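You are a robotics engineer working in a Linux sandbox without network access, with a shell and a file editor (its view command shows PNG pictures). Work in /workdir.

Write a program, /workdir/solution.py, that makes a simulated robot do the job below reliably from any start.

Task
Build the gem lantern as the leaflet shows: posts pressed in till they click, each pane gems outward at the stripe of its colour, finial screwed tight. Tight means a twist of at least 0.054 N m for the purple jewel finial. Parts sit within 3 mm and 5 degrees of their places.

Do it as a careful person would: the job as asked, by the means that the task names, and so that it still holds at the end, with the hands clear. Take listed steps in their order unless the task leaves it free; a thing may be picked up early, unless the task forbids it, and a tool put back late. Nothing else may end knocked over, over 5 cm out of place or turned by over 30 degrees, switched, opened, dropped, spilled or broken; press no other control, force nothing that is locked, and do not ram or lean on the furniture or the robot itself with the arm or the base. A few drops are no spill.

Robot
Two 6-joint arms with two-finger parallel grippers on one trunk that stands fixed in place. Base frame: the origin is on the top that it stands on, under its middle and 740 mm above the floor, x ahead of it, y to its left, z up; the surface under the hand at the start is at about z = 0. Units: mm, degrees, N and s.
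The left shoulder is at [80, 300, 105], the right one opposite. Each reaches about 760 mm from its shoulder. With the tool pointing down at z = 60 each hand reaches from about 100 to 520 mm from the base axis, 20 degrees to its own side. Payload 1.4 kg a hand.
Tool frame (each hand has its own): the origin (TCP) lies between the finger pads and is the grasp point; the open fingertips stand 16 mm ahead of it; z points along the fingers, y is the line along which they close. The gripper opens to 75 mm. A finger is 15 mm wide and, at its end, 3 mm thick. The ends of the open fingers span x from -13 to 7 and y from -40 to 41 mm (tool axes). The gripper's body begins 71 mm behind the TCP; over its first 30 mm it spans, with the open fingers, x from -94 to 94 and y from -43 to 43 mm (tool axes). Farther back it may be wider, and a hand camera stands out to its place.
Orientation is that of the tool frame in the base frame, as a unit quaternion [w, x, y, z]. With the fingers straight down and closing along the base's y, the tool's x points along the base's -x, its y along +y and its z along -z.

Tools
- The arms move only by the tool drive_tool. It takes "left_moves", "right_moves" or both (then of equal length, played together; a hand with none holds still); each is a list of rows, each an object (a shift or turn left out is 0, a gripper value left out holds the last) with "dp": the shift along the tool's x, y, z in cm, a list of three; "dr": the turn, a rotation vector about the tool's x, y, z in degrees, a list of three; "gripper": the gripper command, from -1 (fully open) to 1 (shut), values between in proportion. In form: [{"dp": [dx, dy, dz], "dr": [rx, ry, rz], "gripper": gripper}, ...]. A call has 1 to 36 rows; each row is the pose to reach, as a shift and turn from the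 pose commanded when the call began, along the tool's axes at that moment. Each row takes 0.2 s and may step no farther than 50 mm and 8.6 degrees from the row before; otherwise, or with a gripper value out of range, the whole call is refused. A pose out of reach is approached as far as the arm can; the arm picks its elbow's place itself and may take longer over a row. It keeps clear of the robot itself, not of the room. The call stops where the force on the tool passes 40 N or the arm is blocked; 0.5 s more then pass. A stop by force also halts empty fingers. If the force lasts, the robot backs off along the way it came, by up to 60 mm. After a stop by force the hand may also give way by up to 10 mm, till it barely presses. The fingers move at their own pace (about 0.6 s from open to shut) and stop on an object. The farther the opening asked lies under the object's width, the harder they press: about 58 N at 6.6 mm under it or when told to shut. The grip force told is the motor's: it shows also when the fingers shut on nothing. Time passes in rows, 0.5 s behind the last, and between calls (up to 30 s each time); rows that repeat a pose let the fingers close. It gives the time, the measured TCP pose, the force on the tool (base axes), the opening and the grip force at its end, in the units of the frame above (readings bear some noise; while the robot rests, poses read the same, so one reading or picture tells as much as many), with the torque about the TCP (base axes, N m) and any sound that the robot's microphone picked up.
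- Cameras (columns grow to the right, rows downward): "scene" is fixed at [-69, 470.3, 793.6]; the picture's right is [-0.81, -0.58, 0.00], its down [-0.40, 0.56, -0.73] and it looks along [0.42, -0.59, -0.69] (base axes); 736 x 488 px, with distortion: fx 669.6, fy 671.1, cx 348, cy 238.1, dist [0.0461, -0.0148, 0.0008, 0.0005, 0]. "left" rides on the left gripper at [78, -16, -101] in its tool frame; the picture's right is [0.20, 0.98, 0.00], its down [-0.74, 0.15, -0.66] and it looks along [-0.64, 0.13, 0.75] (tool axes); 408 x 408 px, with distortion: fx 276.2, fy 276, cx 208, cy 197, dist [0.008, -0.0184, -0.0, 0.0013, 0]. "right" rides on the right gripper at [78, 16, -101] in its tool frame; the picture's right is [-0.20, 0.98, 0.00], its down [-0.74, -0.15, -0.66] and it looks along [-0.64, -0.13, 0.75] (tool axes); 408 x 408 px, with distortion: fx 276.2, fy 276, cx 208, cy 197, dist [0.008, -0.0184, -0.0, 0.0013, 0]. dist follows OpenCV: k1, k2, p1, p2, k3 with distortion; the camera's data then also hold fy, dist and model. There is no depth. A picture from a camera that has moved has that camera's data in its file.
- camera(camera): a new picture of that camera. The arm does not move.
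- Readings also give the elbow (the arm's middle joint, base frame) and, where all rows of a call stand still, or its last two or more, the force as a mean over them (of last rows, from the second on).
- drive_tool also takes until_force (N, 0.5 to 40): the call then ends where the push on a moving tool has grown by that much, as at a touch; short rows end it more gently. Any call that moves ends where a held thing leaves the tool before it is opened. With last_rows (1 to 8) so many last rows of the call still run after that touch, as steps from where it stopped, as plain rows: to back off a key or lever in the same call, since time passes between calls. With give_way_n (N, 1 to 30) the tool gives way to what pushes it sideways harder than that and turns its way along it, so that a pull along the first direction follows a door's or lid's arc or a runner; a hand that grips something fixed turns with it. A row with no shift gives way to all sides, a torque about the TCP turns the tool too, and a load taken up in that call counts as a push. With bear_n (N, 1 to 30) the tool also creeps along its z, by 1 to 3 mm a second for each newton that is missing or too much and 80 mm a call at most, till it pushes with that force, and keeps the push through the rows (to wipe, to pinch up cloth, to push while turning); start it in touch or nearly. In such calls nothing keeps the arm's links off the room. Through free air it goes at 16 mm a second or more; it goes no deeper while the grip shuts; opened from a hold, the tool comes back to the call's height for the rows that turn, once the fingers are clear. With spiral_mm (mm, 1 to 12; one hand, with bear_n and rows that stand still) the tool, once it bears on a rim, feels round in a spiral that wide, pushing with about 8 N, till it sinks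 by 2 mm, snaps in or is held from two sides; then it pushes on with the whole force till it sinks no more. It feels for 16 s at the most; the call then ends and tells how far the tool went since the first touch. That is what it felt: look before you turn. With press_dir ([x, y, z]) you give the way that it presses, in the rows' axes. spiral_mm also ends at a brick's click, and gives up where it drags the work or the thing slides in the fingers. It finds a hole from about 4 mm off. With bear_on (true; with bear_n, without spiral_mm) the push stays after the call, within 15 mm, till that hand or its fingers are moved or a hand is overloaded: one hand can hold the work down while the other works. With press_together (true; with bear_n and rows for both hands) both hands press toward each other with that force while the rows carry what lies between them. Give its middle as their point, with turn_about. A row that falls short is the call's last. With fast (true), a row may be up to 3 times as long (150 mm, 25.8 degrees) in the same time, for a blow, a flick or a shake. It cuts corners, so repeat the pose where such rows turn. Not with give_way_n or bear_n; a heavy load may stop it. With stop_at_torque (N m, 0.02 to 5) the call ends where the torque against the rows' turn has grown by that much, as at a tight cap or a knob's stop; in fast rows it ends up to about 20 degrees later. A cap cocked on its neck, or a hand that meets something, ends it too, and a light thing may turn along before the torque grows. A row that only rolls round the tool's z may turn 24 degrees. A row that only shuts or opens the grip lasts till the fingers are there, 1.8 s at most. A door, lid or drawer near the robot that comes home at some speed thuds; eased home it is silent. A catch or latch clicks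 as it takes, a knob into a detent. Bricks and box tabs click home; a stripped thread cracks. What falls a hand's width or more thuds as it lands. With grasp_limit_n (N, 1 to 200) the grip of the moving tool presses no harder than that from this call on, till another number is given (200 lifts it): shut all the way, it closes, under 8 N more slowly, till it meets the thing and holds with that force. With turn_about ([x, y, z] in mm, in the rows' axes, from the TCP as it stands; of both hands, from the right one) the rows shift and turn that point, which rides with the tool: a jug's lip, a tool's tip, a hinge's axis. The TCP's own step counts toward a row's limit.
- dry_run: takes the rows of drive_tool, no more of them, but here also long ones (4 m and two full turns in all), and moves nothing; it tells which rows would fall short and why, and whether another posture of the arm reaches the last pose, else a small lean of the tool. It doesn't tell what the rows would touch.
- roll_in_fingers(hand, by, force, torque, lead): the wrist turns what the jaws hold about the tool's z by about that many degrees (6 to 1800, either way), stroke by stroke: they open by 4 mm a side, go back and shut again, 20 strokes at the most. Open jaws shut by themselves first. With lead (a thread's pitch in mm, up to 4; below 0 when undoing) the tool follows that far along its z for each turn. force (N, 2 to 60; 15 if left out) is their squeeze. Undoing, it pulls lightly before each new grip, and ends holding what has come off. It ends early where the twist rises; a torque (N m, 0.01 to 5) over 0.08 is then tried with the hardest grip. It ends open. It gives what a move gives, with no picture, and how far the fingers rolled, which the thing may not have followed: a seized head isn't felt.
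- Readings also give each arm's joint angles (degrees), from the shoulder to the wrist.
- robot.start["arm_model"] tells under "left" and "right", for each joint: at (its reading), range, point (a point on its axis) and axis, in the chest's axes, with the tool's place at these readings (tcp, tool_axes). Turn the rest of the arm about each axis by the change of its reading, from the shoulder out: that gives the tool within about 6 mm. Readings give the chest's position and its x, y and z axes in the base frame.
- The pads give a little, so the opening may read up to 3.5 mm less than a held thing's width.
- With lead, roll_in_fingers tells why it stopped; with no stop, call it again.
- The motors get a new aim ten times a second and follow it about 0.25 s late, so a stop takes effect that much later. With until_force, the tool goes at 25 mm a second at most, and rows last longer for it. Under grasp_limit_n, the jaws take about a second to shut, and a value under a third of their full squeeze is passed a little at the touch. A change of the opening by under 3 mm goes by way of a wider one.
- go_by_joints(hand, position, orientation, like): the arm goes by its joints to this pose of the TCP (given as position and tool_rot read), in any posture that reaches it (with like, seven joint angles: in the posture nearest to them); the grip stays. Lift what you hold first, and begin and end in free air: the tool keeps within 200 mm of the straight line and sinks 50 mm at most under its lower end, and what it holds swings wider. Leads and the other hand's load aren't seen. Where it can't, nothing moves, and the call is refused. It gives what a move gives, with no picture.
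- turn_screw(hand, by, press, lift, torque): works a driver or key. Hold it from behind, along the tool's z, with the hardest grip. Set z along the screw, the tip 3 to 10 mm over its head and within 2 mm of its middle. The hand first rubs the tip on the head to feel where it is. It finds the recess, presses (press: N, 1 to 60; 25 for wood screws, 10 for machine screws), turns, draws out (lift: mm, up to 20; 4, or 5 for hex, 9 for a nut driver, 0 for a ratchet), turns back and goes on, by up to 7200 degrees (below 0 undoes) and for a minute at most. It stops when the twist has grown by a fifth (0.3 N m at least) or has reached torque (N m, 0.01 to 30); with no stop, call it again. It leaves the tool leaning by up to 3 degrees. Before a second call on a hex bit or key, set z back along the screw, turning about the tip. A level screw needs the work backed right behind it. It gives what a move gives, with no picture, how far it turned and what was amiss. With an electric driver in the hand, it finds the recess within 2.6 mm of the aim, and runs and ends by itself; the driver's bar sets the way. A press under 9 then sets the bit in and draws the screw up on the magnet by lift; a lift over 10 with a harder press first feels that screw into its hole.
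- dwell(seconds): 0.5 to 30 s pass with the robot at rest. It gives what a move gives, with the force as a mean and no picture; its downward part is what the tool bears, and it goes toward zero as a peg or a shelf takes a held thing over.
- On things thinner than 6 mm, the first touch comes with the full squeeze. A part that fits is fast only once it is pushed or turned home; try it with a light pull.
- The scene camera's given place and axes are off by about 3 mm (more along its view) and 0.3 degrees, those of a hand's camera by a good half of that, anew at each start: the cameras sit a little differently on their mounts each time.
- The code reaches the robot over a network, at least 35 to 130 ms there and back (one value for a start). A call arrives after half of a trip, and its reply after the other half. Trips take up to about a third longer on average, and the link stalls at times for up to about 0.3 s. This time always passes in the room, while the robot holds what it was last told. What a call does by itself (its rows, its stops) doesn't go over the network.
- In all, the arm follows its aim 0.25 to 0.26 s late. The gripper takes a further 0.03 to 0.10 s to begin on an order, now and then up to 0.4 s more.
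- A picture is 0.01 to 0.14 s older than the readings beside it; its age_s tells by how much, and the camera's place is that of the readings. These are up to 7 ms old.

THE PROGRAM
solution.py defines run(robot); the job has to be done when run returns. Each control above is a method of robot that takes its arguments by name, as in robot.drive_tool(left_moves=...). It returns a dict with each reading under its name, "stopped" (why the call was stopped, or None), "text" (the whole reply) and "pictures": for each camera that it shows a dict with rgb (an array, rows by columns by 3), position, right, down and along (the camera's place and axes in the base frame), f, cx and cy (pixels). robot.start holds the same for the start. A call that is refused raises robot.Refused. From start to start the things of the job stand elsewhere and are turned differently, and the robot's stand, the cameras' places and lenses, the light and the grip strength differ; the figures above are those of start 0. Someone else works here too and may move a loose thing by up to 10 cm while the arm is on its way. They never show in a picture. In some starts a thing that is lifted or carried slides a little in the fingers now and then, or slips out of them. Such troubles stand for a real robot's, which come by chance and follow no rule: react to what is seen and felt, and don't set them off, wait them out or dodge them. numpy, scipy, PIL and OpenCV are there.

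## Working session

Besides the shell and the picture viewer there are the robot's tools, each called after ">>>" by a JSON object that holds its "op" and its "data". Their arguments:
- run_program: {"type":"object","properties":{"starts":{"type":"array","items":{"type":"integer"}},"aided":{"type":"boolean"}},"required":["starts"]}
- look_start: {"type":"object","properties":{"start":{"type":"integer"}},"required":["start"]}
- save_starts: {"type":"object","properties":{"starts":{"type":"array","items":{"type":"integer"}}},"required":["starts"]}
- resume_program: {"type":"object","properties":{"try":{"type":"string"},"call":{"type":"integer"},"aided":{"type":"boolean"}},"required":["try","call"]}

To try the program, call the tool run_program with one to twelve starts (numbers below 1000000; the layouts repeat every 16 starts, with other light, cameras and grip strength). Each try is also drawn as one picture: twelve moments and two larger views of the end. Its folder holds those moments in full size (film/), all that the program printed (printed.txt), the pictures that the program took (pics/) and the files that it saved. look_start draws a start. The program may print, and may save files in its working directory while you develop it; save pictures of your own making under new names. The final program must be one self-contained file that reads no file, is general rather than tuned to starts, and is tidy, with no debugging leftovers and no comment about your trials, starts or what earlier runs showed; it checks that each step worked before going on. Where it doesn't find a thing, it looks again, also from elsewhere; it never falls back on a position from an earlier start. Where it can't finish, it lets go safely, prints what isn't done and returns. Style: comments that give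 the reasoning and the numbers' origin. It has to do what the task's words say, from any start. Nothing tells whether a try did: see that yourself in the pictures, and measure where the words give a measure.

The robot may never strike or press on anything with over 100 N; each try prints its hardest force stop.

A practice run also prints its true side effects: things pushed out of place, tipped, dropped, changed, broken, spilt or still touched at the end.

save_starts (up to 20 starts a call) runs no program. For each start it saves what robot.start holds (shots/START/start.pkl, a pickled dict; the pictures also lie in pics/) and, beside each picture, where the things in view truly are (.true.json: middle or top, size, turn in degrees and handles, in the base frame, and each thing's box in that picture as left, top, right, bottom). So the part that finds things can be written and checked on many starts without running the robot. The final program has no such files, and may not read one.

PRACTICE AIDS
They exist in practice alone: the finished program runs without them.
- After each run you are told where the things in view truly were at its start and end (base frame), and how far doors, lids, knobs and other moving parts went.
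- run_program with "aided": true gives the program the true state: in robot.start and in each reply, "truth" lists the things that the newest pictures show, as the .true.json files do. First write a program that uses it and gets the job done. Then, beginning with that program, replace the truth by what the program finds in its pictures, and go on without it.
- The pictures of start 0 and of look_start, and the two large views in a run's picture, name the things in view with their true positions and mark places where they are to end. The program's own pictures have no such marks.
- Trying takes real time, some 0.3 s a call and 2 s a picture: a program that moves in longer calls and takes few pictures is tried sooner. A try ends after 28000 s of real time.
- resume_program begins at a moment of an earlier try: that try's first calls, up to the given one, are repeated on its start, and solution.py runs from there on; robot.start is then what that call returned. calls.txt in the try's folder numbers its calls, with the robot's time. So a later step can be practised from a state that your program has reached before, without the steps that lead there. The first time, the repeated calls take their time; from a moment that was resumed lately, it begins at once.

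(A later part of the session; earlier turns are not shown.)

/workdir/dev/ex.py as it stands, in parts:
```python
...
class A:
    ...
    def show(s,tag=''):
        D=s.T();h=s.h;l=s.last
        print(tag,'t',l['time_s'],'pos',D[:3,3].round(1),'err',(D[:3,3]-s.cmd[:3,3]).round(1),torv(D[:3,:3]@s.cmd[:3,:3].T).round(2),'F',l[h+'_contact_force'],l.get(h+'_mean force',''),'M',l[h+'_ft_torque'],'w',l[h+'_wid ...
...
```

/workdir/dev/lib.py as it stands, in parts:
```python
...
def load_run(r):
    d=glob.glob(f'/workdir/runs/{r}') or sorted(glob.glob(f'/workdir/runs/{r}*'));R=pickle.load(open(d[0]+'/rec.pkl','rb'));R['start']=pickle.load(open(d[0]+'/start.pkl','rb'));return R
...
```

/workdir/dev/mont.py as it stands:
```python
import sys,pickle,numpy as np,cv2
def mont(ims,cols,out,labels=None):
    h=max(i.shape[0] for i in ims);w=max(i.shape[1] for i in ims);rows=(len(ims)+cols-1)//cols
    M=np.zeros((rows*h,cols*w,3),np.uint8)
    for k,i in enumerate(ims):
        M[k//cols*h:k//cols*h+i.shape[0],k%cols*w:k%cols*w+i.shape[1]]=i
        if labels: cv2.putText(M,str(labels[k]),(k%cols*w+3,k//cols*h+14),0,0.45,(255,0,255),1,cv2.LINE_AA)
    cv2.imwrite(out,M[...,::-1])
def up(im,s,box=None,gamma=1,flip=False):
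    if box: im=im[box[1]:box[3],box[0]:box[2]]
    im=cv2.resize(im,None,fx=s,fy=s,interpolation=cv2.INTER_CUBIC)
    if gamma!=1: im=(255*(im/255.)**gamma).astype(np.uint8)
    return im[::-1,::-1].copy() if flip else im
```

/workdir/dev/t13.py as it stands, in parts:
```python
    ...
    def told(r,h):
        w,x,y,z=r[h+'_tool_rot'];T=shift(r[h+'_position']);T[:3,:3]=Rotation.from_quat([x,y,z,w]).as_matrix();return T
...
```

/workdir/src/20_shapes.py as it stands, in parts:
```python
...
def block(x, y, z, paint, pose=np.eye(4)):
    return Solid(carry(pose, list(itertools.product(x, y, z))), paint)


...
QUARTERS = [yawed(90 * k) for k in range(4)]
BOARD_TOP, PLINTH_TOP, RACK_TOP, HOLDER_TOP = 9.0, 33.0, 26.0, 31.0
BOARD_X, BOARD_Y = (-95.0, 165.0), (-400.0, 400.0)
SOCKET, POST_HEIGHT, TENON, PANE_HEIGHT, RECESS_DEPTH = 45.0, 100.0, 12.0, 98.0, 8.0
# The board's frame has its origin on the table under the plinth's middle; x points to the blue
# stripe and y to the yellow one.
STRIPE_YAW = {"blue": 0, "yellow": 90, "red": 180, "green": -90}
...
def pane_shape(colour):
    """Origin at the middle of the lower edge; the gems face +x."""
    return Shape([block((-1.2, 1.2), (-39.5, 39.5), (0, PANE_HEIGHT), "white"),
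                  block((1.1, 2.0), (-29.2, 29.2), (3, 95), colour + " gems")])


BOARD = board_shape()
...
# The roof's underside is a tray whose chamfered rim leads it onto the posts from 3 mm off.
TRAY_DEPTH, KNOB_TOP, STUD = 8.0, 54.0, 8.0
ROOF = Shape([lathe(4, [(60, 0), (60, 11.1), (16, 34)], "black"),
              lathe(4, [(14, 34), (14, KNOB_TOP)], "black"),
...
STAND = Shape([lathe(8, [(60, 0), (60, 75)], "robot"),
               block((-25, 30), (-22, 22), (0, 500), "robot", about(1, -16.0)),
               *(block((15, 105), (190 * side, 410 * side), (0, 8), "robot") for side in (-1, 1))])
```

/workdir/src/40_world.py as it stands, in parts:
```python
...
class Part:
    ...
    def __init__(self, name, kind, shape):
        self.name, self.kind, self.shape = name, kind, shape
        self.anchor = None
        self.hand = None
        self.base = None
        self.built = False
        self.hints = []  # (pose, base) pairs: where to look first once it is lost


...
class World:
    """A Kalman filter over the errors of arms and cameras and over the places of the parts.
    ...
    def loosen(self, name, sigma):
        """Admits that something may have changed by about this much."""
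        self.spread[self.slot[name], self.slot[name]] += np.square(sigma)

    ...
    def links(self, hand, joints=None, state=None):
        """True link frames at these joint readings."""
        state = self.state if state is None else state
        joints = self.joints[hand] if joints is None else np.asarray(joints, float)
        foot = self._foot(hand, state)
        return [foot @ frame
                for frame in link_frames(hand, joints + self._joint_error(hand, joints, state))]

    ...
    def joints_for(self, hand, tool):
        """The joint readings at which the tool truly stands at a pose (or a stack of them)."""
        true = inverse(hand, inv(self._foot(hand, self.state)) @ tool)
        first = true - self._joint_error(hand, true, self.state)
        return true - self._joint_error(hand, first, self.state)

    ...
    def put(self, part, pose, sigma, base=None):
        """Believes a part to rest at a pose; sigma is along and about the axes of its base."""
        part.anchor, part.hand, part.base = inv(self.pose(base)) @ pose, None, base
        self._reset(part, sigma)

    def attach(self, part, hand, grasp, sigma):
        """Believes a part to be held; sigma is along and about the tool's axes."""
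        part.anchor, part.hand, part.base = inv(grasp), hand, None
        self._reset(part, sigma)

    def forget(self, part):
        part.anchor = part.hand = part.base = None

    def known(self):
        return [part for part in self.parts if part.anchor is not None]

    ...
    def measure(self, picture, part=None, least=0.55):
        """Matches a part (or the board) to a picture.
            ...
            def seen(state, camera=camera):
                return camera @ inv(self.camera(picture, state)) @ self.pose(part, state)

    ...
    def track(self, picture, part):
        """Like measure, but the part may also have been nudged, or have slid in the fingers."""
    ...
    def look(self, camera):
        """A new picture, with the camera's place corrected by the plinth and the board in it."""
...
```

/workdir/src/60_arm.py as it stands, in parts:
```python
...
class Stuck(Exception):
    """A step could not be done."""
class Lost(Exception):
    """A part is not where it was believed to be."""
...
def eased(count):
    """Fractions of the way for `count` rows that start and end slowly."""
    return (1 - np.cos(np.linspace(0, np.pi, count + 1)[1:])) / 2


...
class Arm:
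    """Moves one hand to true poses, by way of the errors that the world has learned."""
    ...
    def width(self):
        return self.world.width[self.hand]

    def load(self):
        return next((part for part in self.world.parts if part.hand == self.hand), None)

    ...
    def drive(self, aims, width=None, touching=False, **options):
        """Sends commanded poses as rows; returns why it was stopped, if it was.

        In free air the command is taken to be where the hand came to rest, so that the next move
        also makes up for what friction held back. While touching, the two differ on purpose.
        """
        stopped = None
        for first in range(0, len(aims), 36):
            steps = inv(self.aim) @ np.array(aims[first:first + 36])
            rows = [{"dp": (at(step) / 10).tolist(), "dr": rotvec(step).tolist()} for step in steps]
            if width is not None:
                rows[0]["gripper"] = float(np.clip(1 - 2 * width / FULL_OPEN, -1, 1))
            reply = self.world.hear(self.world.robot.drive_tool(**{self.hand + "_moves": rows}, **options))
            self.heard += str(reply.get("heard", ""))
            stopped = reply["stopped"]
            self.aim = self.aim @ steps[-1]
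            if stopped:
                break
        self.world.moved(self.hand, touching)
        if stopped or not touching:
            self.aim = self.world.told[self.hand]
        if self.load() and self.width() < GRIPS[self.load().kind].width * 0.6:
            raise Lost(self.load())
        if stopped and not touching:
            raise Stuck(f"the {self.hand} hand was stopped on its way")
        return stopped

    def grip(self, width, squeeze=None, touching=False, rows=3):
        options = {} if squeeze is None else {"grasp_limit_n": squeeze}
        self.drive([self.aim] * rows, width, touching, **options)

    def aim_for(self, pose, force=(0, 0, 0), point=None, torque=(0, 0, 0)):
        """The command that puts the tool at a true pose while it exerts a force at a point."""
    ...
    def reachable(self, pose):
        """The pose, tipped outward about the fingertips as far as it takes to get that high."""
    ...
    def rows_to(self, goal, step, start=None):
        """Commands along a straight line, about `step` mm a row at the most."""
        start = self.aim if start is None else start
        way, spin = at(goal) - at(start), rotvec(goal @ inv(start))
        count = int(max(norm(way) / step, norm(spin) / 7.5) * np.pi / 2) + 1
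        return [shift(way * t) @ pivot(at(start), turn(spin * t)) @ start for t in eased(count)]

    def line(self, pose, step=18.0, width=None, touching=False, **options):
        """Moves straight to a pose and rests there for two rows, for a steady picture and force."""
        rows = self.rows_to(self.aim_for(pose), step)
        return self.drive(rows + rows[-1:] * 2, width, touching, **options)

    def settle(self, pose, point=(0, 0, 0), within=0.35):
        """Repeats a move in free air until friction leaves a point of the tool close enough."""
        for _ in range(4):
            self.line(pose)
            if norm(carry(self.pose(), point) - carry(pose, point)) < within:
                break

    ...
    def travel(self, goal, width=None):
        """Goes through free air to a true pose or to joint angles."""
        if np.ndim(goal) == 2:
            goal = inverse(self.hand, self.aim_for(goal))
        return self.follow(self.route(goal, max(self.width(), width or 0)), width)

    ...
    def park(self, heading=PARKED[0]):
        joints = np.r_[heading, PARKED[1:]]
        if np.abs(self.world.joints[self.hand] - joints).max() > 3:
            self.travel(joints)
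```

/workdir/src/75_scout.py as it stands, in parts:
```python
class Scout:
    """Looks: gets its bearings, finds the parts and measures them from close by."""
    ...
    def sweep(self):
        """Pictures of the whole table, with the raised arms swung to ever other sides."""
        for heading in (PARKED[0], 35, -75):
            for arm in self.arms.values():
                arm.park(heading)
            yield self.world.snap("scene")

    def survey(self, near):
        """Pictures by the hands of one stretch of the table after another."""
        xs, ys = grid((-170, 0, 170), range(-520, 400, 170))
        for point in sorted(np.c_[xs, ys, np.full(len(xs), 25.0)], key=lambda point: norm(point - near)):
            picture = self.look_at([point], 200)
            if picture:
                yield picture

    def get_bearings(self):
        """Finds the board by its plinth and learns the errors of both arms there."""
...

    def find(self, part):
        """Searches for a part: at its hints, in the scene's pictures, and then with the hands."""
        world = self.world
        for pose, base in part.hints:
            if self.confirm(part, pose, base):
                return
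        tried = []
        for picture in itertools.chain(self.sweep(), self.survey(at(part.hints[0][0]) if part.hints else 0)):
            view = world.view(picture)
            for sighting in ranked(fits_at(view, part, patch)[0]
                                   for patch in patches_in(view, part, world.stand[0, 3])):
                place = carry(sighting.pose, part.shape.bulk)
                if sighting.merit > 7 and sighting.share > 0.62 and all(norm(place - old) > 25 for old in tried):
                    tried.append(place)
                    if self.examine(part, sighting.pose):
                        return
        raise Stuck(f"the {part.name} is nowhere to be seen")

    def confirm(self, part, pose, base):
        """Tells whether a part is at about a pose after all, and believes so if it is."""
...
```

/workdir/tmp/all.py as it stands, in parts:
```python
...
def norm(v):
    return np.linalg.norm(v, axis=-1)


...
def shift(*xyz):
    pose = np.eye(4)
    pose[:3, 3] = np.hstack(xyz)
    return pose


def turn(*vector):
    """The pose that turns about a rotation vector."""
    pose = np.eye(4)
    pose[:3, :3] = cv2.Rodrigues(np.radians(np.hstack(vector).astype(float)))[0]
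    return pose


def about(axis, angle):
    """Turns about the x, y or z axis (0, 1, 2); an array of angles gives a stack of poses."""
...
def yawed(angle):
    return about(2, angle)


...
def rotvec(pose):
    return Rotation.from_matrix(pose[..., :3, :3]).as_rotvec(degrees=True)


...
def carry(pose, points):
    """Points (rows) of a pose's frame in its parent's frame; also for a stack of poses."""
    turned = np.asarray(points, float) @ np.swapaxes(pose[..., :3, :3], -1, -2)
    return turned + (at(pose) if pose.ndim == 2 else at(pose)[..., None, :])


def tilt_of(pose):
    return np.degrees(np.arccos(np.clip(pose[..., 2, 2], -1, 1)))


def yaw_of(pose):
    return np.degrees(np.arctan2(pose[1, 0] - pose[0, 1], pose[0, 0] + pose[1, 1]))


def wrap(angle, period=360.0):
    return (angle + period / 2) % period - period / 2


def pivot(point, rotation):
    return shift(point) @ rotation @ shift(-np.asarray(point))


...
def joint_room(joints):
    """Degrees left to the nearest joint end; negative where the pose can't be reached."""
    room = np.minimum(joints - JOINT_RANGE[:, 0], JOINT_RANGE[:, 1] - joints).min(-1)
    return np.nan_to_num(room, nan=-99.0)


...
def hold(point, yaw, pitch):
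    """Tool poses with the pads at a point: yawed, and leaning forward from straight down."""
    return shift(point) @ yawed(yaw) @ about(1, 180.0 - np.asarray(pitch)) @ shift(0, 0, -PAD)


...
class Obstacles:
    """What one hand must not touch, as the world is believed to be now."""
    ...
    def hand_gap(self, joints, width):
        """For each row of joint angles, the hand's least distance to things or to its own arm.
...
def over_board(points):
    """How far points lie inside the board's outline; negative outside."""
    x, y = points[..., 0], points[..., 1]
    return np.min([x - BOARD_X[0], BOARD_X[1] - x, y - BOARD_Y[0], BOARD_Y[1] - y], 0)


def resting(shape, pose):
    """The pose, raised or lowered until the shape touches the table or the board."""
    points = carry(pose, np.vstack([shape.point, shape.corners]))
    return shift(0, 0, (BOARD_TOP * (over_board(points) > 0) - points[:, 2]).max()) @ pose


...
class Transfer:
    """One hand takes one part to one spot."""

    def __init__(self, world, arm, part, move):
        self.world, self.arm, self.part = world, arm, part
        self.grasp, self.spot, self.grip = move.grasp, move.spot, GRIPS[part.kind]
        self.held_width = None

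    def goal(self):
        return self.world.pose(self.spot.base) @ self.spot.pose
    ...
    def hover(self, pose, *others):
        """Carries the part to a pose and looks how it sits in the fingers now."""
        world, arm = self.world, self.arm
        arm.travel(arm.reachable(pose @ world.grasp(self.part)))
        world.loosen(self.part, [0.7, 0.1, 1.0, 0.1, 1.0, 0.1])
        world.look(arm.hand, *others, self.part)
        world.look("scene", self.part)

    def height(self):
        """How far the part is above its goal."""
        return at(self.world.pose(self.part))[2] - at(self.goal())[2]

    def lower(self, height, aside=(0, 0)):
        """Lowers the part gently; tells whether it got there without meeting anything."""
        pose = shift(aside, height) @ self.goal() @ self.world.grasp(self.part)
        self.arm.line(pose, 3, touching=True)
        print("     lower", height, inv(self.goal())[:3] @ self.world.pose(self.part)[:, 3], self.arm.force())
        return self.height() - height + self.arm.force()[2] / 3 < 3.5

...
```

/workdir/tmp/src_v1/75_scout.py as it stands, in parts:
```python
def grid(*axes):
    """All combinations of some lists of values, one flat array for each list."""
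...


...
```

```bash
cd /workdir; python - <<'E'
import re
p='src/20_shapes.py';s=open(p).read()
s=s.replace('''block((-1.2, 1.2), (-39.5, 39.5), (0, PANE_HEIGHT), "white"),
                  block((1.1, 2.0), (-29.2, 29.2), (3, 95), colour + " gems")])''','''block((-1.5, 1.5), (-PANE_EDGE, PANE_EDGE), (0, PANE_HEIGHT), "white"),
                  block((1.4, 1.7), (-30, 30), (2.3, 95), colour + " gems")])''')
s=s.replace('''SOCKET, POST_HEIGHT, TENON, PANE_HEIGHT, RECESS_DEPTH = 45.0, 100.0, 12.0, 98.0, 8.0
''','''SOCKET, POST_HEIGHT, TENON, RECESS_DEPTH = 45.0, 100.0, 12.0, 8.0
PANE_EDGE, PANE_HEIGHT = 39.4, 98.0
''')
open(p,'w').write(s)
p='src/40_world.py';s=open(p).read()
s=s.replace('self.hints = []  # (pose, base) pairs: where to look first once it is lost','self.hint = None  # the spot at which to look first once it is lost')
open(p,'w').write(s)
p='src/75_scout.py';s=open(p).read()
s=s.replace('''        for pose, base in part.hints:
            if self.confirm(part, pose, base):
                return
        tried = []
        for picture in itertools.chain(self.sweep(), self.survey(at(part.hints[0][0]) if part.hints else 0)):''','''        near = np.zeros(3)
        if part.hint:
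            pose = world.pose(part.hint.base) @ part.hint.pose
            if self.confirm(part, pose, part.hint.base):
                return
            near = at(pose)
        tried = []
        for picture in itertools.chain(self.sweep(), self.survey(near)):''').replace("at its hints, in the scene's","at its hint, in the scene's")
open(p,'w').write(s)
E
cat > src/80_plan.py <<'E'
# ---------------------------------------------------------------- choosing hands and grasps

class Grip:
    """How a kind of part is held.

    `points` are places for the pads (forward, up), `yaws` suit its faces, `opening` is what the
    fingers come and go with, and `squeeze` is in N. Where the kit keeps the part upright in a
    rack or holder, it stands `sunk` that deep.
    """

    def __init__(self, points, yaws, pitch, width, opening, squeeze, sunk=0):
        self.yaws, self.width, self.opening = np.array(yaws), width, opening
        self.squeeze, self.sunk = squeeze, sunk
        pitches = np.arange(-pitch, pitch + 1, 5)
        variants = np.vstack([hold([ahead, 0, up], 0, pitches) for ahead, up in points])
        self.grasps = yawed(self.yaws)[:, None] @ variants


ROUND, SQUARE = range(0, 360, 15), range(0, 360, 90)
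JEWEL = 20.0  # height of the finial's widest part
GRIPS = {"candle": Grip([(0, 23)], ROUND, 90, 38, 54, 30),
         "post": Grip([(0, 85), (-5, 85), (5, 85)], SQUARE, 90, 18, 34, 200, TENON),
         "pane": Grip([(0, 64), (-14, 66), (-22, 72), (12, 72), (0, 84)], (-90, 90), 60, 3.5, 16, 200,
                      HOLDER_TOP - BOARD_TOP),
         "roof": Grip([(0, 46)], SQUARE, 60, 28, 46, 200),
         "finial": Grip([(0, JEWEL)], ROUND, 90, 25, 42, 20)}
# A place for a part: its pose relative to a base part, how far it goes down into something there,
# and by how many degrees the hand must be able to turn it clockwise.
Spot = collections.namedtuple("Spot", "base pose depth twist", defaults=(0, 0))
Move = collections.namedtuple("Move", "cost hand grasp spot")


def spot_of(world, part):
    """The spot at which a part rests now."""
    pose = world.pose(part)
    depth = POST_HEIGHT if part.kind == "pane" and part.base else GRIPS[part.kind].sunk
    return Spot(part.base, inv(world.pose(part.base)) @ pose, depth if tilt_of(pose) < 30 else 0)


def lift_from(spot):
    """How far a part has to rise to be free; over the posts the arm has little height to spare."""
    return float(np.clip(spot.depth + 12, 28, POST_HEIGHT + 8))


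def lifted(pose, height, lean=0.0):
    """A part's pose some way above its rest.

    An upright hand can't reach as high as a pane has to go. The funnels let the pane lean as it
    enters; it is upright by the time a third of it is in the grooves.
    """
    return shift(UP * height) @ pose @ about(1, lean * np.clip((height - 60) / 40, 0, 1))


def best_lean(world, hand, pose, lift, grasps):
    """For each grasp, the lean that serves best on the way up, and the joints' room with it."""
    leans = np.array([0, -4, 4, -8, 8, -12, 12, -15, 15] if lift > 60 else [0])
    heights = (0, 60, 100, lift) if lift > 60 else (0, lift)
    room = np.array([np.min([joint_room(world.joints_for(hand, lifted(pose, height, lean) @ grasps))
                             for height in heights], 0) for lean in leans])
    best = (np.minimum(room, 5).T - np.abs(leans) / 10).argmax(-1)
    return leans[best], np.choose(best, room)


def grasp_costs(world, part, spot):
    """How awkward each hand, yaw and variant is for a part at a spot; infinite where impossible."""
    grip = GRIPS[part.kind]
    pose, lift = world.pose(spot.base) @ spot.pose, lift_from(spot)
    grasps = grip.grasps.reshape(-1, 4, 4)
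    tools = pose @ grasps
    off_middle = norm(carry(grasps, [[0, 0, PAD]])[:, 0, :2]) / 200
    costs = np.full((len(HANDS), len(tools)), np.inf)
    for cost, hand in zip(costs, HANDS):
        lean, room = best_lean(world, hand, pose, lift, grasps)
        usable = np.flatnonzero((room > 1) & (np.abs(tools[:, 2, 1]) < 0.4) & (tools[:, 2, 2] < -0.3))
        if len(usable):
            obstacles = Obstacles(world, hand, [part], parked=True)
            joints = [world.joints_for(hand, shift(UP * z) @ tools[usable]) for z in (0, min(lift, 35))]
            gap = np.min([obstacles.hand_gap(rows, grip.opening) for rows in joints], 0)
            awkward = (((180 - tilt_of(tools[usable])) / 45)**2 + 3 * np.abs(tools[usable, 2, 1])
                       + (lean[usable] / 20)**2 + np.maximum(60 - joints[0][:, 2], 0) / 60
                       + 2 / room[usable] + 2 / np.maximum(gap, 1) + off_middle[usable])
            cost[usable] = np.where(gap > 1.5, awkward, np.inf)
    costs = costs.reshape(len(HANDS), len(grip.yaws), -1)
    steps = int(spot.twist * len(grip.yaws) / 360)
    return np.max([np.roll(costs, step, axis=1) for step in range(steps + 1)], 0)


def best_move(part, here, there, spot):
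    """The best one grasp for both ends of a move, given the costs at each of them."""
    grip = GRIPS[part.kind]
    total = here[:, :, None] + there[:, None]
    if part.kind == "pane":  # all other parts look the same from each of their yaws
        total[:, ~np.eye(len(grip.yaws), dtype=bool)] = np.inf
    hand, first, second, variant = np.unravel_index(total.argmin(), total.shape)
    return Move(total.min(), HANDS[hand], grip.grasps[first, variant],
                spot._replace(pose=spot.pose @ yawed(grip.yaws[second] - grip.yaws[first])))


def slot(world, colour):
    """A pane's place between two posts, gems outward."""
    return Spot(world.plinth, yawed(STRIPE_YAW[colour]) @ shift(SOCKET, 0, 0), POST_HEIGHT)


def stops_for(world, part):
    """Spots where a part can be set down, to be taken anew by another hand or grasp."""
    others = [other for other in world.known() if other is not part]
    if part.kind == "pane":
        spots = [slot(world, colour) for colour in STRIPE_YAW if all(post.built for post in world.posts)]
        return [spot._replace(pose=spot.pose @ yawed(facing)) for spot in spots for facing in (0, 180)
                if all(norm(at(world.pose(other)) - at(world.pose(spot.base) @ spot.pose)) > 20
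                       for other in others)]
    things = [(STAND, world.stand)] + [(other.shape, world.pose(other)) for other in others]
    taken = np.vstack([BOARD.point[BOARD.solid > 0]] + [carry(pose, shape.point) for shape, pose in things])
    places = np.stack(grid(np.arange(-200, 130, 20), np.arange(-360, 361, 20), [0]), 1)
    size = 90 if part.kind in ("roof", "post") else 35
    room = np.array([norm((taken - place)[:, :2]).min() for place in places]) - size
    room[(np.abs(over_board(places)) < size) | (norm(places - at(world.pose(world.plinth))) < 100)] = -999
    attitudes = [] if part.kind == "post" else [np.eye(4)]
    lying = shift(-at(world.pose(part))) @ world.pose(part) @ shift(-part.shape.bulk)
    if tilt_of(lying) > 45:
        attitudes += [yawed(yaw) @ lying for yaw in range(0, 360, 60)]
    spots = []
    for y in (0, -200, 200):  # about 330 mm ahead of the robot, a hand can take most attitudes
        best = (np.minimum(room, 60) - norm(places - carry(world.stand, [330, y, 0])) / 5).argmax()
        spots += [Spot(None, resting(part.shape, shift(places[best]) @ attitude))
                  for attitude in attitudes if room[best] > 8]
    return spots


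def plan(world, part, goal):
    """The cheapest chain of moves that takes a part to a goal; empty if there is none."""
    regrasp = 3.0  # cost of setting the part down and taking it anew
    spots = [goal, spot_of(world, part), *stops_for(world, part)]

    @functools.cache
    def costs_at(k):
        return grasp_costs(world, part, spots[k])

    order = itertools.count()
    queue = [(0.0, next(order), 1, [])]
    done = set()
    while queue:
        total, _, here, moves = heapq.heappop(queue)
        if here == 0:
            return moves
        if here in done:
            continue
        done.add(here)
        for k in sorted(set(range(len(spots))) - done):
            move = best_move(part, costs_at(here), costs_at(k), spots[k])
            if np.isfinite(move.cost):
                heapq.heappush(queue, (total + move.cost + regrasp * (k > 0), next(order), k, moves + [move]))
            if k == 0 and move.cost < regrasp + 1:
                break
    return []


E
cat > src/85_handle.py <<'E'
# ---------------------------------------------------------------- picking and placing

# Where to try next when a part meets a rim: once more where it is seen to belong, then round about.
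RETRIES = [(0, 0), (0, 0), (2, 2), (-2, -2), (2, -2), (-2, 2)]


def is_seated(world, part, goal):
    """Whether a part is measured within the task's 3 mm and 5 degrees, less a margin for error."""
    error = inv(goal) @ world.pose(part)
    angle = tilt_of(error) if part.kind in ("candle", "finial") else norm(rotvec(error))
    return norm(carry(error, part.shape.middle) - part.shape.middle) < 2.7 and angle < 4


class Transfer:
    """One hand takes one part to one spot."""

    def __init__(self, world, arm, part, move):
        self.world, self.arm, self.part = world, arm, part
        self.grasp, self.spot, self.grip = move.grasp, move.spot, GRIPS[part.kind]
        self.origin = spot_of(world, part)
        self.lean = 0.0
        self.slack = 0.0  # the strain that joint friction alone makes on the way down

    def run(self):
        try:
            self.pick()
            try:
                self.seat()
            except Stuck:
                self.put_back()
                raise
            self.release()
        except Lost:
            self.back_off()
            raise

    def goal(self):
        return self.world.pose(self.spot.base) @ self.spot.pose

    def above(self, tool, pose):
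        """The tool raised until its fingertips clear the part, if that stands at a pose."""
        depth = carry(pose, self.part.shape.corners)[:, 2].max() - carry(tool, [0, 0, 2 * PAD])[2]
        return self.arm.reachable(shift(UP * max(depth + 12, 0)) @ tool)

    def sight(self):
        """The resting part's pose in a new picture; it is lost if its edges don't show."""
        share = self.world.track(self.world.look(self.arm.hand), self.part)
        if share is not None and share < 0.5:
            raise Lost(self.part)
        return self.world.pose(self.part)

    def pick(self):
        world, arm, part = self.world, self.arm, self.part
        arm.travel(self.above(world.pose(part) @ self.grasp, world.pose(part)), self.grip.opening)
        rest = self.sight()
        arm.line(self.above(rest @ self.grasp, rest))
        for limit in (12, 22):  # a first stop may be joint friction
            stopped = arm.line(rest @ self.grasp, 10, touching=True, until_force=limit)
            rest = self.sight()
            if not stopped:
                break
        else:
            raise Lost(part)
        arm.settle(rest @ self.grasp, within=1.0)
        self.origin = spot_of(world, part)
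        arm.grip(0, self.grip.squeeze, touching=True, rows=6)
        if not -3 < arm.width() - self.grip.width < 4:
            raise Lost(part)
        # Flat pads set the part's place between them; along them it stays where it was seen.
        error = inv(arm.pose()) @ rest @ self.grasp
        error = shift(at(error) * [1, 0, 1]) @ turn(rotvec(error) * [0, 1, 0])
        world.attach(part, arm.hand, self.grasp @ inv(error), [0.6, 0.3, 0.6, 0.5, 0.8, 0.7])
        lift = lift_from(self.origin)
        lean = best_lean(world, arm.hand, rest, lift, world.grasp(part))[0]
        self.bring([lifted(rest, lift * t, lean) for t in eased(int(lift / 6) + 4)])

    def bring(self, poses, touching=False, push=0, **options):
        """Leads the held part through poses, one to a row, pushing it down with some newtons."""
        grasp = self.world.grasp(self.part)
        aims = [self.arm.aim_for(pose @ grasp, -push * UP, at(pose)) for pose in poses]
        return self.arm.drive(self.arm.rows_to(aims[0], 6) + aims[1:] + aims[-1:] * 2,
                              touching=touching, **options)

    def hover(self, pose):
        """Carries the part to a pose and looks how it sits in the fingers now."""
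        world, arm = self.world, self.arm
        arm.travel(arm.reachable(pose @ world.grasp(self.part)))
        world.loosen(self.part, [0.7, 0.1, 1.0, 0.1, 1.0, 0.1])
        self.watch()
        world.measure(world.look("scene"), self.part)

    def watch(self):
        self.world.track(self.world.look(self.arm.hand), self.part)

    def height(self):
        """How far the part is above its goal."""
        return at(self.world.pose(self.part))[2] - at(self.goal())[2]

    def tool_at(self, height, aside=(0, 0)):
        return shift(aside, 0) @ lifted(self.goal(), height, self.lean) @ self.world.grasp(self.part)

    def align(self, height, aside=(0, 0)):
        self.arm.settle(self.tool_at(height, aside), at(inv(self.world.grasp(self.part))), 0.7)

    def strain(self, height):
        """By how many mm the part is held back from a height, with 3 N counted as another mm."""
        return self.height() - height + self.arm.force()[2] / 3

    def lower(self, height, aside=(0, 0)):
        """Lowers the part gently; tells whether it got there without meeting anything."""
        self.arm.line(self.tool_at(height, aside), 3, touching=True)
        return self.strain(height) - self.slack < 3.2

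    def approach(self, aside=(0, 0)):
        """Brings the part to just over the rim of its spot, with a last look on the way."""
        self.arm.line(self.tool_at(self.spot.depth + 7, aside), 6)
        self.watch()
        self.align(self.spot.depth + 3, aside)
        self.slack = max(self.arm.force()[2] / 3, 0)

    def enter(self, feel=False):
        """Gets the part past the rim of its spot, by short pecks or else by feeling round."""
        depth = self.spot.depth
        for aside in RETRIES:
            self.approach(aside)
            if self.lower(depth - 3.5, aside) and self.lower(depth - 7, aside):
                return
            if feel:
                self.align(depth + 3, aside)
                self.arm.drive([self.arm.aim] * 3, touching=True, bear_n=4, spiral_mm=4,
                               press_dir=(-self.arm.pose()[2, :3]).tolist())
                self.arm.relax()
                if self.height() < depth - 5:
                    return
        raise Stuck(f"the {self.part.name} doesn't go in")

    def land(self):
        """Lowers the part until it bears on something."""
        for height in (2, 0, -2, -4):
            if not self.lower(height):
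                break

    def seat(self):
        special = {"post": self.seat_post, "pane": self.seat_pane, "finial": self.seat_finial}
        if self.spot.base and self.part.kind in special:
            special[self.part.kind]()
            return
        self.hover(lifted(self.goal(), self.spot.depth + 16))
        if self.spot.depth:
            self.enter()
        else:
            self.approach()
        self.land()

    def seat_post(self):
        self.hover(lifted(self.goal(), TENON + 14))
        self.arm.heard = ""
        self.enter(feel=True)
        self.lower(0.5)
        for force in (8, 14, 22, 30):  # the catch takes between 4 and 8 N
            if "snap" not in self.arm.heard:
                pose = lifted(self.goal(), min(self.height(), 2))
                self.bring([pose], True, force)
                self.bring([pose], True)
        if "snap" not in self.arm.heard:
            raise Stuck(f"{self.part.name} doesn't click")

    def seat_pane(self):
        world, arm = self.world, self.arm
        lift = lift_from(self.spot)
        self.lean = best_lean(world, arm.hand, self.goal(), lift, world.grasp(self.part))[0]
        self.hover(lifted(self.goal(), lift + 3, self.lean))
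        for aside in RETRIES:
            if self.thread_pane(np.multiply(aside, 0.7)) and self.slide_pane():
                self.land()
                return
            self.rise()
            self.watch()
        raise Stuck(f"the {self.part.name} doesn't go in")

    def thread_pane(self, aside):
        """Gets the pane's lower corners into the grooves, one after the other.

        The pane has only half a mm to spare in width. Tipped by 6 degrees, its lower corner is
        dipped between the posts and pushed home; that groove then guides the other corner in.
        """
        world, arm = self.world, self.arm
        grasp = world.grasp(self.part)

        def cornered(side, height, tip, outward):
            return (shift(aside, 0) @ lifted(self.goal(), POST_HEIGHT + height, self.lean)
                    @ shift(0, side * outward, 0) @ pivot([0, side * PANE_EDGE, 0], about(0, -side * tip)))

        keys = np.array([(4, 6, -2.5), (-4, 6, -2.5), (-4, 6, 4), (-5, 0, 4), (-10, 0, 2)])
        side = max((-1, 1), key=lambda side: joint_room(
            world.joints_for(arm.hand, cornered(side, *keys[0]) @ grasp)))
        arm.settle(cornered(side, *keys[0]) @ grasp, at(inv(grasp)), 0.8)
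        self.slack = max(arm.force()[2] / 3, 0)
        self.bring([cornered(side, *(np.interp(t, range(5), key) for key in keys.T))
                    for t in np.linspace(0, 4, 17)], True)
        return self.strain(POST_HEIGHT - 10) - self.slack < 5 and self.lower(POST_HEIGHT - 16)

    def slide_pane(self):
        """Slides the pane down, if it is seen to stand in both grooves; tells whether it got there."""
        self.watch()
        edges = [[0, side * PANE_EDGE, 0] for side in (-1, 1)]
        if np.abs(carry(inv(self.goal()) @ self.world.pose(self.part), edges)[:, 0]).max() > 5:
            return False
        for limit in (10, 20):  # a first stop may be joint friction
            top = self.height()
            if not self.bring([lifted(self.goal(), top + (4 - top) * t, self.lean) for t in eased(16)],
                              True, until_force=limit):
                break
        return self.height() < 12

    def seat_finial(self):
        """Sets the finial on the stud and turns it, wobbling a little, until the thread takes."""
        for yaw in (-self.spot.twist, 0):
            self.hover(lifted(self.goal() @ yawed(yaw), STUD + 14))
        for wobble in (1.5, 3, 3, 4.5):
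            self.approach()
            self.lower(STUD - 1)
            pose = lifted(self.goal(), self.height() - 1)
            self.bring([shift(carry(yawed(720 * t), [wobble * np.sin(np.pi * t), 0, 0])) @ pose
                        @ yawed(-self.spot.twist * t) for t in np.linspace(0, 1, 18)], True, 2.5)
            if self.on_stud():
                return
            self.bring([lifted(self.world.pose(self.part), 8)], True)
        raise Stuck("the finial doesn't take the thread")

    def on_stud(self):
        """Whether the stud holds the finial back when the hand is led 5 mm to either side."""
        pose, side = self.world.pose(self.part), self.arm.pose()[:3, 1]
        places = []
        for way in (5, -5):
            self.bring([shift(way * side) @ pose], True)
            self.watch()
            places.append((at(self.world.pose(self.part)) - at(self.goal())) @ side)
        self.bring([pose], True)
        return places[0] - places[1] < 3.5 and abs(np.mean(places)) < 2

    def rise(self):
        """Draws the held part straight out of its spot."""
        low, lift = self.height(), lift_from(self.spot)
        if low < lift and norm((at(self.world.pose(self.part)) - at(self.goal()))[:2]) < 20:
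            self.bring([lifted(self.goal(), low + (lift - low) * t, self.lean)
                        for t in eased(int((lift - low) / 6) + 4)])

    def put_back(self):
        """Returns the part to where it was taken from."""
        self.rise()
        self.spot, self.lean = self.origin, 0.0
        self.seat()
        self.release()

    def release(self):
        """Lets go, withdraws, and looks where the part has come to rest."""
        world, arm, part = self.world, self.arm, self.part
        rest = lifted(self.goal(), THREAD) if self.spot.twist else self.goal()
        arm.grip(self.grip.opening, touching=True)
        arm.relax()
        world.put(part, rest, [1, 1, 1.5, 1, 1, 1.5], self.spot.base)
        arm.line(self.above(arm.pose(), rest), 10)
        self.sight()

    def back_off(self):
        """Withdraws the empty hand. A lost part is likeliest at the nearer end of its way."""
        world, arm, part = self.world, self.arm, self.part
        part.hint = min(self.origin, self.spot, key=lambda spot: norm(
            (at(world.pose(spot.base) @ spot.pose) - at(arm.pose()))[:2]))
        world.forget(part)
        arm.grip(self.grip.opening, touching=True)
        arm.relax()
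        arm.line(self.above(arm.pose(), world.pose(part.hint.base) @ part.hint.pose), 10)


E
cat > src/90_screw.py <<'E'
# ---------------------------------------------------------------- screwing the finial down

class Screw:
    """Turns the finial clockwise, stroke by stroke, about the stud.

    No upright hand reaches that high, so the leaning hand goes round the stud as a whole.
    """

    STEP = 7.5  # degrees a row
    # With a squeeze of 20 N the pads slip at about 0.25 N m, well before the lantern would turn.
    # The twist readings scatter by 0.025 N m, so twice the 0.054 N m that is asked has to show.
    SQUEEZE, TIGHT = 20, 0.11

    def __init__(self, world, arms):
        self.world, self.finial = world, world.finial
        _, hand, self.pitch, self.yaws = max(self.strokes(), key=lambda stroke: stroke[0],
                                             default=(0, None, 0, []))
        if len(self.yaws) < 5:
            raise Stuck("neither hand can turn the finial")
        self.arm = arms[hand]
        arms[OTHER[hand]].park()

    def seat(self):
        return self.world.pose(self.world.roof) @ shift(0, 0, KNOB_TOP)

    def gap(self):
        """How far the finial still stands above the roof's knob."""
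        return at(self.world.pose(self.finial))[2] - at(self.seat())[2]

    def tools(self, yaws, pitch, gap):
        return hold(at(self.seat()) + UP * (JEWEL + gap), np.asarray(yaws), pitch)

    def strokes(self):
        """For each hand and pitch, runs of yaws that are in reach and clear, each with its merit."""
        world = self.world
        for hand, pitch in itertools.product(HANDS, range(0, 61, 5)):
            toward = at(self.seat()) - at(world.links(hand)[0])
            swings = np.arange(105, -106, -self.STEP)
            yaws = np.degrees(np.arctan2(toward[1], toward[0])) + swings
            low, high = (world.joints_for(hand, self.tools(yaws, pitch, gap)) for gap in (0, THREAD + 4))
            clear = np.minimum(joint_room(low), joint_room(high)) > 3
            if clear.any():
                obstacles = Obstacles(world, hand, [self.finial], parked=True)
                clear[clear] = obstacles.hand_gap(low[clear], GRIPS["finial"].opening) > 3
            for first, count in itertools.product(range(len(yaws)), range(5, 18, 2)):
                run = slice(first, first + count)
                if clear[run].sum() == count:
                    yield count - pitch / 5 - abs(swings[run].mean()) / 30, hand, pitch, yaws[run]

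    def aims(self, yaws, push=0.0):
        tools = self.tools(yaws, self.pitch, np.clip(self.gap(), 0, THREAD))
        return [self.arm.aim_for(tool, -push * UP, at(self.seat())) for tool in tools]

    def sight(self):
        share = self.world.track(self.world.look(self.arm.hand), self.finial)
        off = norm((at(self.world.pose(self.finial)) - at(self.seat()))[:2])
        if (share is not None and share < 0.4) or off > 4:
            raise Lost(self.finial)

    def take(self):
        self.arm.grip(0, self.SQUEEZE, touching=True, rows=1)

    def go_back(self):
        """Opens the fingers and returns to the stroke's start; notes how far the finial was turned."""
        world, arm = self.world, self.arm
        turned = max(wrap(self.yaws[0] - yaw_of(arm.pose() @ about(1, self.pitch - 180.0))), 0)
        aims = self.aims(np.linspace(self.yaws[0] - turned, self.yaws[0], int(turned / self.STEP) + 2))
        arm.drive([arm.aim] + arm.rows_to(aims[0], 6) + aims[1:] + aims[-1:] * 2, 36, touching=True)
        arm.relax()
        gap = max(self.gap() - THREAD_PITCH * turned / 360, 0)
        yaw = yaw_of(inv(self.seat()) @ world.pose(self.finial)) - turned
        world.put(self.finial, lifted(self.seat() @ yawed(yaw), gap), [0.3, 0.3, 0.5, 0.5, 0.5, 10], world.roof)

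    def stroke(self):
        """One stroke; tells whether it met resistance. A light push keeps the roof from lifting."""
        self.take()
        aims = self.aims(self.yaws, 2.5)
        stopped = self.arm.drive(self.arm.rows_to(aims[0], 6) + aims[1:] + aims[-1:], touching=True,
                                 stop_at_torque=0.08)
        if self.arm.width() < GRIPS["finial"].width - 6:
            raise Lost(self.finial)
        self.go_back()
        return bool(stopped)

    def twists(self, span):
        """Turns on in small steps and yields the twist at each, as a mean of several readings."""
        for aim in self.aims(self.yaws[0] - np.arange(5, span + 1, 5), 2.5 if self.arm.width() < 30 else 0):
            readings = []
            for _ in range(4):
                self.arm.drive(self.arm.rows_to(aim, 6), touching=True)
                readings.append(self.world.reply[self.arm.hand + "_ft_torque"][2])
            yield np.mean(readings)

    def holding_twist(self):
        """The twist that the finial bears, beyond what the same turn reads with open fingers."""
        idle = np.mean(list(self.twists(15)))
        self.go_back()
        self.take()
        twists = [0.0]
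        for twist in self.twists(min(self.yaws[0] - self.yaws[-1], 45)):
            twists.append(twist - idle)
            if min(twists[-2:]) > self.TIGHT:
                break
        self.go_back()
        return min(twists[-2:])

    def run(self):
        """Returns the twist that the finial was seen to bear."""
        world, arm = self.world, self.arm
        arm.travel(arm.reachable(self.tools(self.yaws[0], self.pitch, 36)), GRIPS["finial"].opening)
        try:
            self.sight()
            arm.line(self.tools(self.yaws[0], self.pitch, self.gap()), 10)
            span = self.yaws[0] - self.yaws[-1]
            for count in range(int(2 * 360 * THREAD / THREAD_PITCH / span)):
                if count % 3 == 0:
                    self.sight()
                if self.stroke() or (self.gap() < 0.3 and count % 3 == 2):
                    twist = self.holding_twist()
                    if twist > self.TIGHT:
                        return twist
            raise Stuck("the finial doesn't get tight")
        except Lost:
            self.finial.hint = spot_of(world, self.finial)
            world.forget(self.finial)
            raise
        finally:
            arm.grip(GRIPS["finial"].opening, touching=True)
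            arm.relax()
            arm.line(arm.reachable(shift(UP * 36) @ arm.pose()), 10)


E
cat > src/95_run.py <<'E'
# ---------------------------------------------------------------- the job

class Builder:
    """Takes the leaflet's steps in their order."""

    def __init__(self, robot):
        self.world = World(robot)
        self.arms = {hand: Arm(self.world, hand) for hand in HANDS}
        self.scout = Scout(self.world, self.arms)

    def build(self):
        world = self.world
        if not world.plinth.built:
            self.scout.get_bearings()
        self.install(world.candle, Spot(world.plinth, shift(0, 0, -RECESS_DEPTH), RECESS_DEPTH))
        # The sockets farthest from the rack come first, so that no post is carried over another.
        for post, quarter in zip(world.posts, (3, 2, 0, 1)):
            self.install(post, Spot(world.plinth, QUARTERS[quarter] @ shift(SOCKET, SOCKET, 0), TENON))
        # Within a step, the more awkward pane goes first, while it has more free slots to rest in.
        for step in (("yellow", "blue"), ("red", "green")):
            for colour in sorted(step, key=self.awkwardness, reverse=True):
                self.install(world.panes[colour], slot(world, colour))
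        self.install(world.roof, Spot(world.plinth, shift(0, 0, POST_HEIGHT - TRAY_DEPTH), TRAY_DEPTH))
        self.install(world.finial, Spot(world.roof, shift(0, 0, KNOB_TOP), STUD, 60))

    def awkwardness(self, colour):
        moves = plan(self.world, self.world.panes[colour], slot(self.world, colour))
        return len(moves), sum(move.cost for move in moves)

    def install(self, part, goal):
        """Gets a part into its place, starting anew from wherever it is after each mishap."""
        failures = []
        for _ in range(14):
            if part.built:
                return
            try:
                self.scout.check_loose_parts(part)
                part.built = self.advance(part, goal)
            except Lost as lost:
                print(f"{lost}; looking for it".capitalize())
            except Stuck as stuck:
                print(str(stuck).capitalize())
                failures.append(stuck)
                if len(failures) == 3 or any(arm.load() for arm in self.arms.values()):
                    raise
        raise Stuck(f"the {part.name} doesn't stay in its place")

    def advance(self, part, goal):
        """Makes a part's next move; tells whether that finished it."""
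        world = self.world
        if not (part.kind == "finial" and part.base):
            moves = plan(world, part, goal)
            if not moves:
                raise Stuck(f"neither hand can take the {part.name} to its place")
            self.arms[OTHER[moves[0].hand]].park()
            Transfer(world, self.arms[moves[0].hand], part, moves[0]).run()
            if len(moves) > 1:
                return False
            goal = moves[0].spot
        if part.kind == "finial":
            print(f"The finial bears a twist of {Screw(world, self.arms).run():.2f} N m")
        return is_seated(world, part, world.pose(goal.base) @ goal.pose)

    def stand_clear(self):
        for arm in self.arms.values():
            arm.park()


def run(robot):
    builder = Builder(robot)
    try:
        builder.build()
    except (Stuck, robot.Refused) as trouble:
        print(f"Gave up: {trouble}")
    builder.stand_clear()
    world = builder.world
    missing = [part.name for part in world.parts if not part.built and part is not world.leaflet]
    print("Not done: " + ", ".join(missing) if missing else "Done: the lantern is built")
E
python - <<'E'
p='/workdir/src/20_shapes.py';s=open(p).read()
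s=s.replace('''TRAY_DEPTH, KNOB_TOP, STUD = 8.0, 54.0, 8.0
''','''TRAY_DEPTH, KNOB_TOP, STUD, THREAD, THREAD_PITCH = 8.0, 54.0, 8.0, 6.0, 1.0
''')
open(p,'w').write(s)
p='/workdir/src/60_arm.py';s=open(p).read()
s=s.replace('''        if stopped or not touching:
            self.aim = self.world.told[self.hand]
''','''        if stopped or not touching:
            self.relax()
''').replace('''    def grip(self, width''','''    def relax(self):
        self.aim = self.world.told[self.hand]

    def grip(self, width''')
open(p,'w').write(s)
p='/workdir/src/75_scout.py';s=open(p).read()
s=s.replace('''    def find(self, part):''','''    def check_loose_parts(self, needed):
        """Makes sure where the parts are that lie about: somebody may have moved one."""
        world = self.world
        loose = [part for part in (world.roof, world.candle, world.finial) if not part.built and not part.base]
        picture = world.look("scene")
        for part in loose:
            if part in world.known():
                share = world.track(picture, part)
                if share is not None and share < 0.4:
                    part.hint = spot_of(world, part)
                    world.forget(part)
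        for part in dict.fromkeys([*loose, needed]):
            if part not in world.known():
                self.find(part)

    def find(self, part):''')
open(p,'w').write(s)
E
```

```text
(no output)
```

```bash
cd /workdir; df -h . | tail -1; free -m | head -2; nproc; ls runs/012_start5/pics | head -8; ls runs/007_start11/pics | head -12; du -sh runs/012_start5 runs/012_start5/*; cd dev; python - <<'E'
from lib import *
from PIL import Image
R=load_run('007');print([(d['n'],d['camera']) for d in R['pics']][:5])
f=sorted(glob.glob('/workdir/runs/007*/pics/*.png'))
for g in f[:6]:
    a=np.array(Image.open(g));b=R['pics'][0]['data']['rgb']
    print(g,a.shape==b.shape and (a==b).all())
print(R['log'][0][3].keys())
E
```

```text
/dev/vda        252G  2.1G   80G   3% /
               total        used        free      shared  buff/cache   available
Mem:            3984         248        3816          13          87        3736
2
029_right.json
029_right.png
032_right.json
032_right.png
039_right.json
039_right.png
040_scene.json
040_scene.png
000_left.json
000_left.png
000_right.json
000_right.png
000_scene.json
000_scene.png
004_scene.json
004_scene.png
006_scene.json
006_scene.png
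010_right.json
010_right.png
62M	runs/012_start5
[(3, 'scene'), (5, 'scene'), (8, 'right'), (10, 'right'), (12, 'right')]
/workdir/runs/007_start11/pics/000_left.png False
/workdir/runs/007_start11/pics/000_right.png False
/workdir/runs/007_start11/pics/000_scene.png False
/workdir/runs/007_start11/pics/004_scene.png True
/workdir/runs/007_start11/pics/006_scene.png False
/workdir/runs/007_start11/pics/010_right.png False
dict_keys(['stopped', 'text', 'time_s', 'left_position', 'left_tool_rot', 'left_contact_force', 'left_mean force', 'left_ft_torque', 'left_width', 'left_gripper_force', 'left_joint angles', 'left_elbow', 'right_position', 'right_tool_rot', 'right_contact_force', 'right_mean force', 'right_ft_torque', 'right_width', 'right_gripper_force', 'right_joint angles', 'right_elbow', "right joints allow a turn about the tool's z of", 'chest position', 'chest axes', 'truth', 'pictures'])
```

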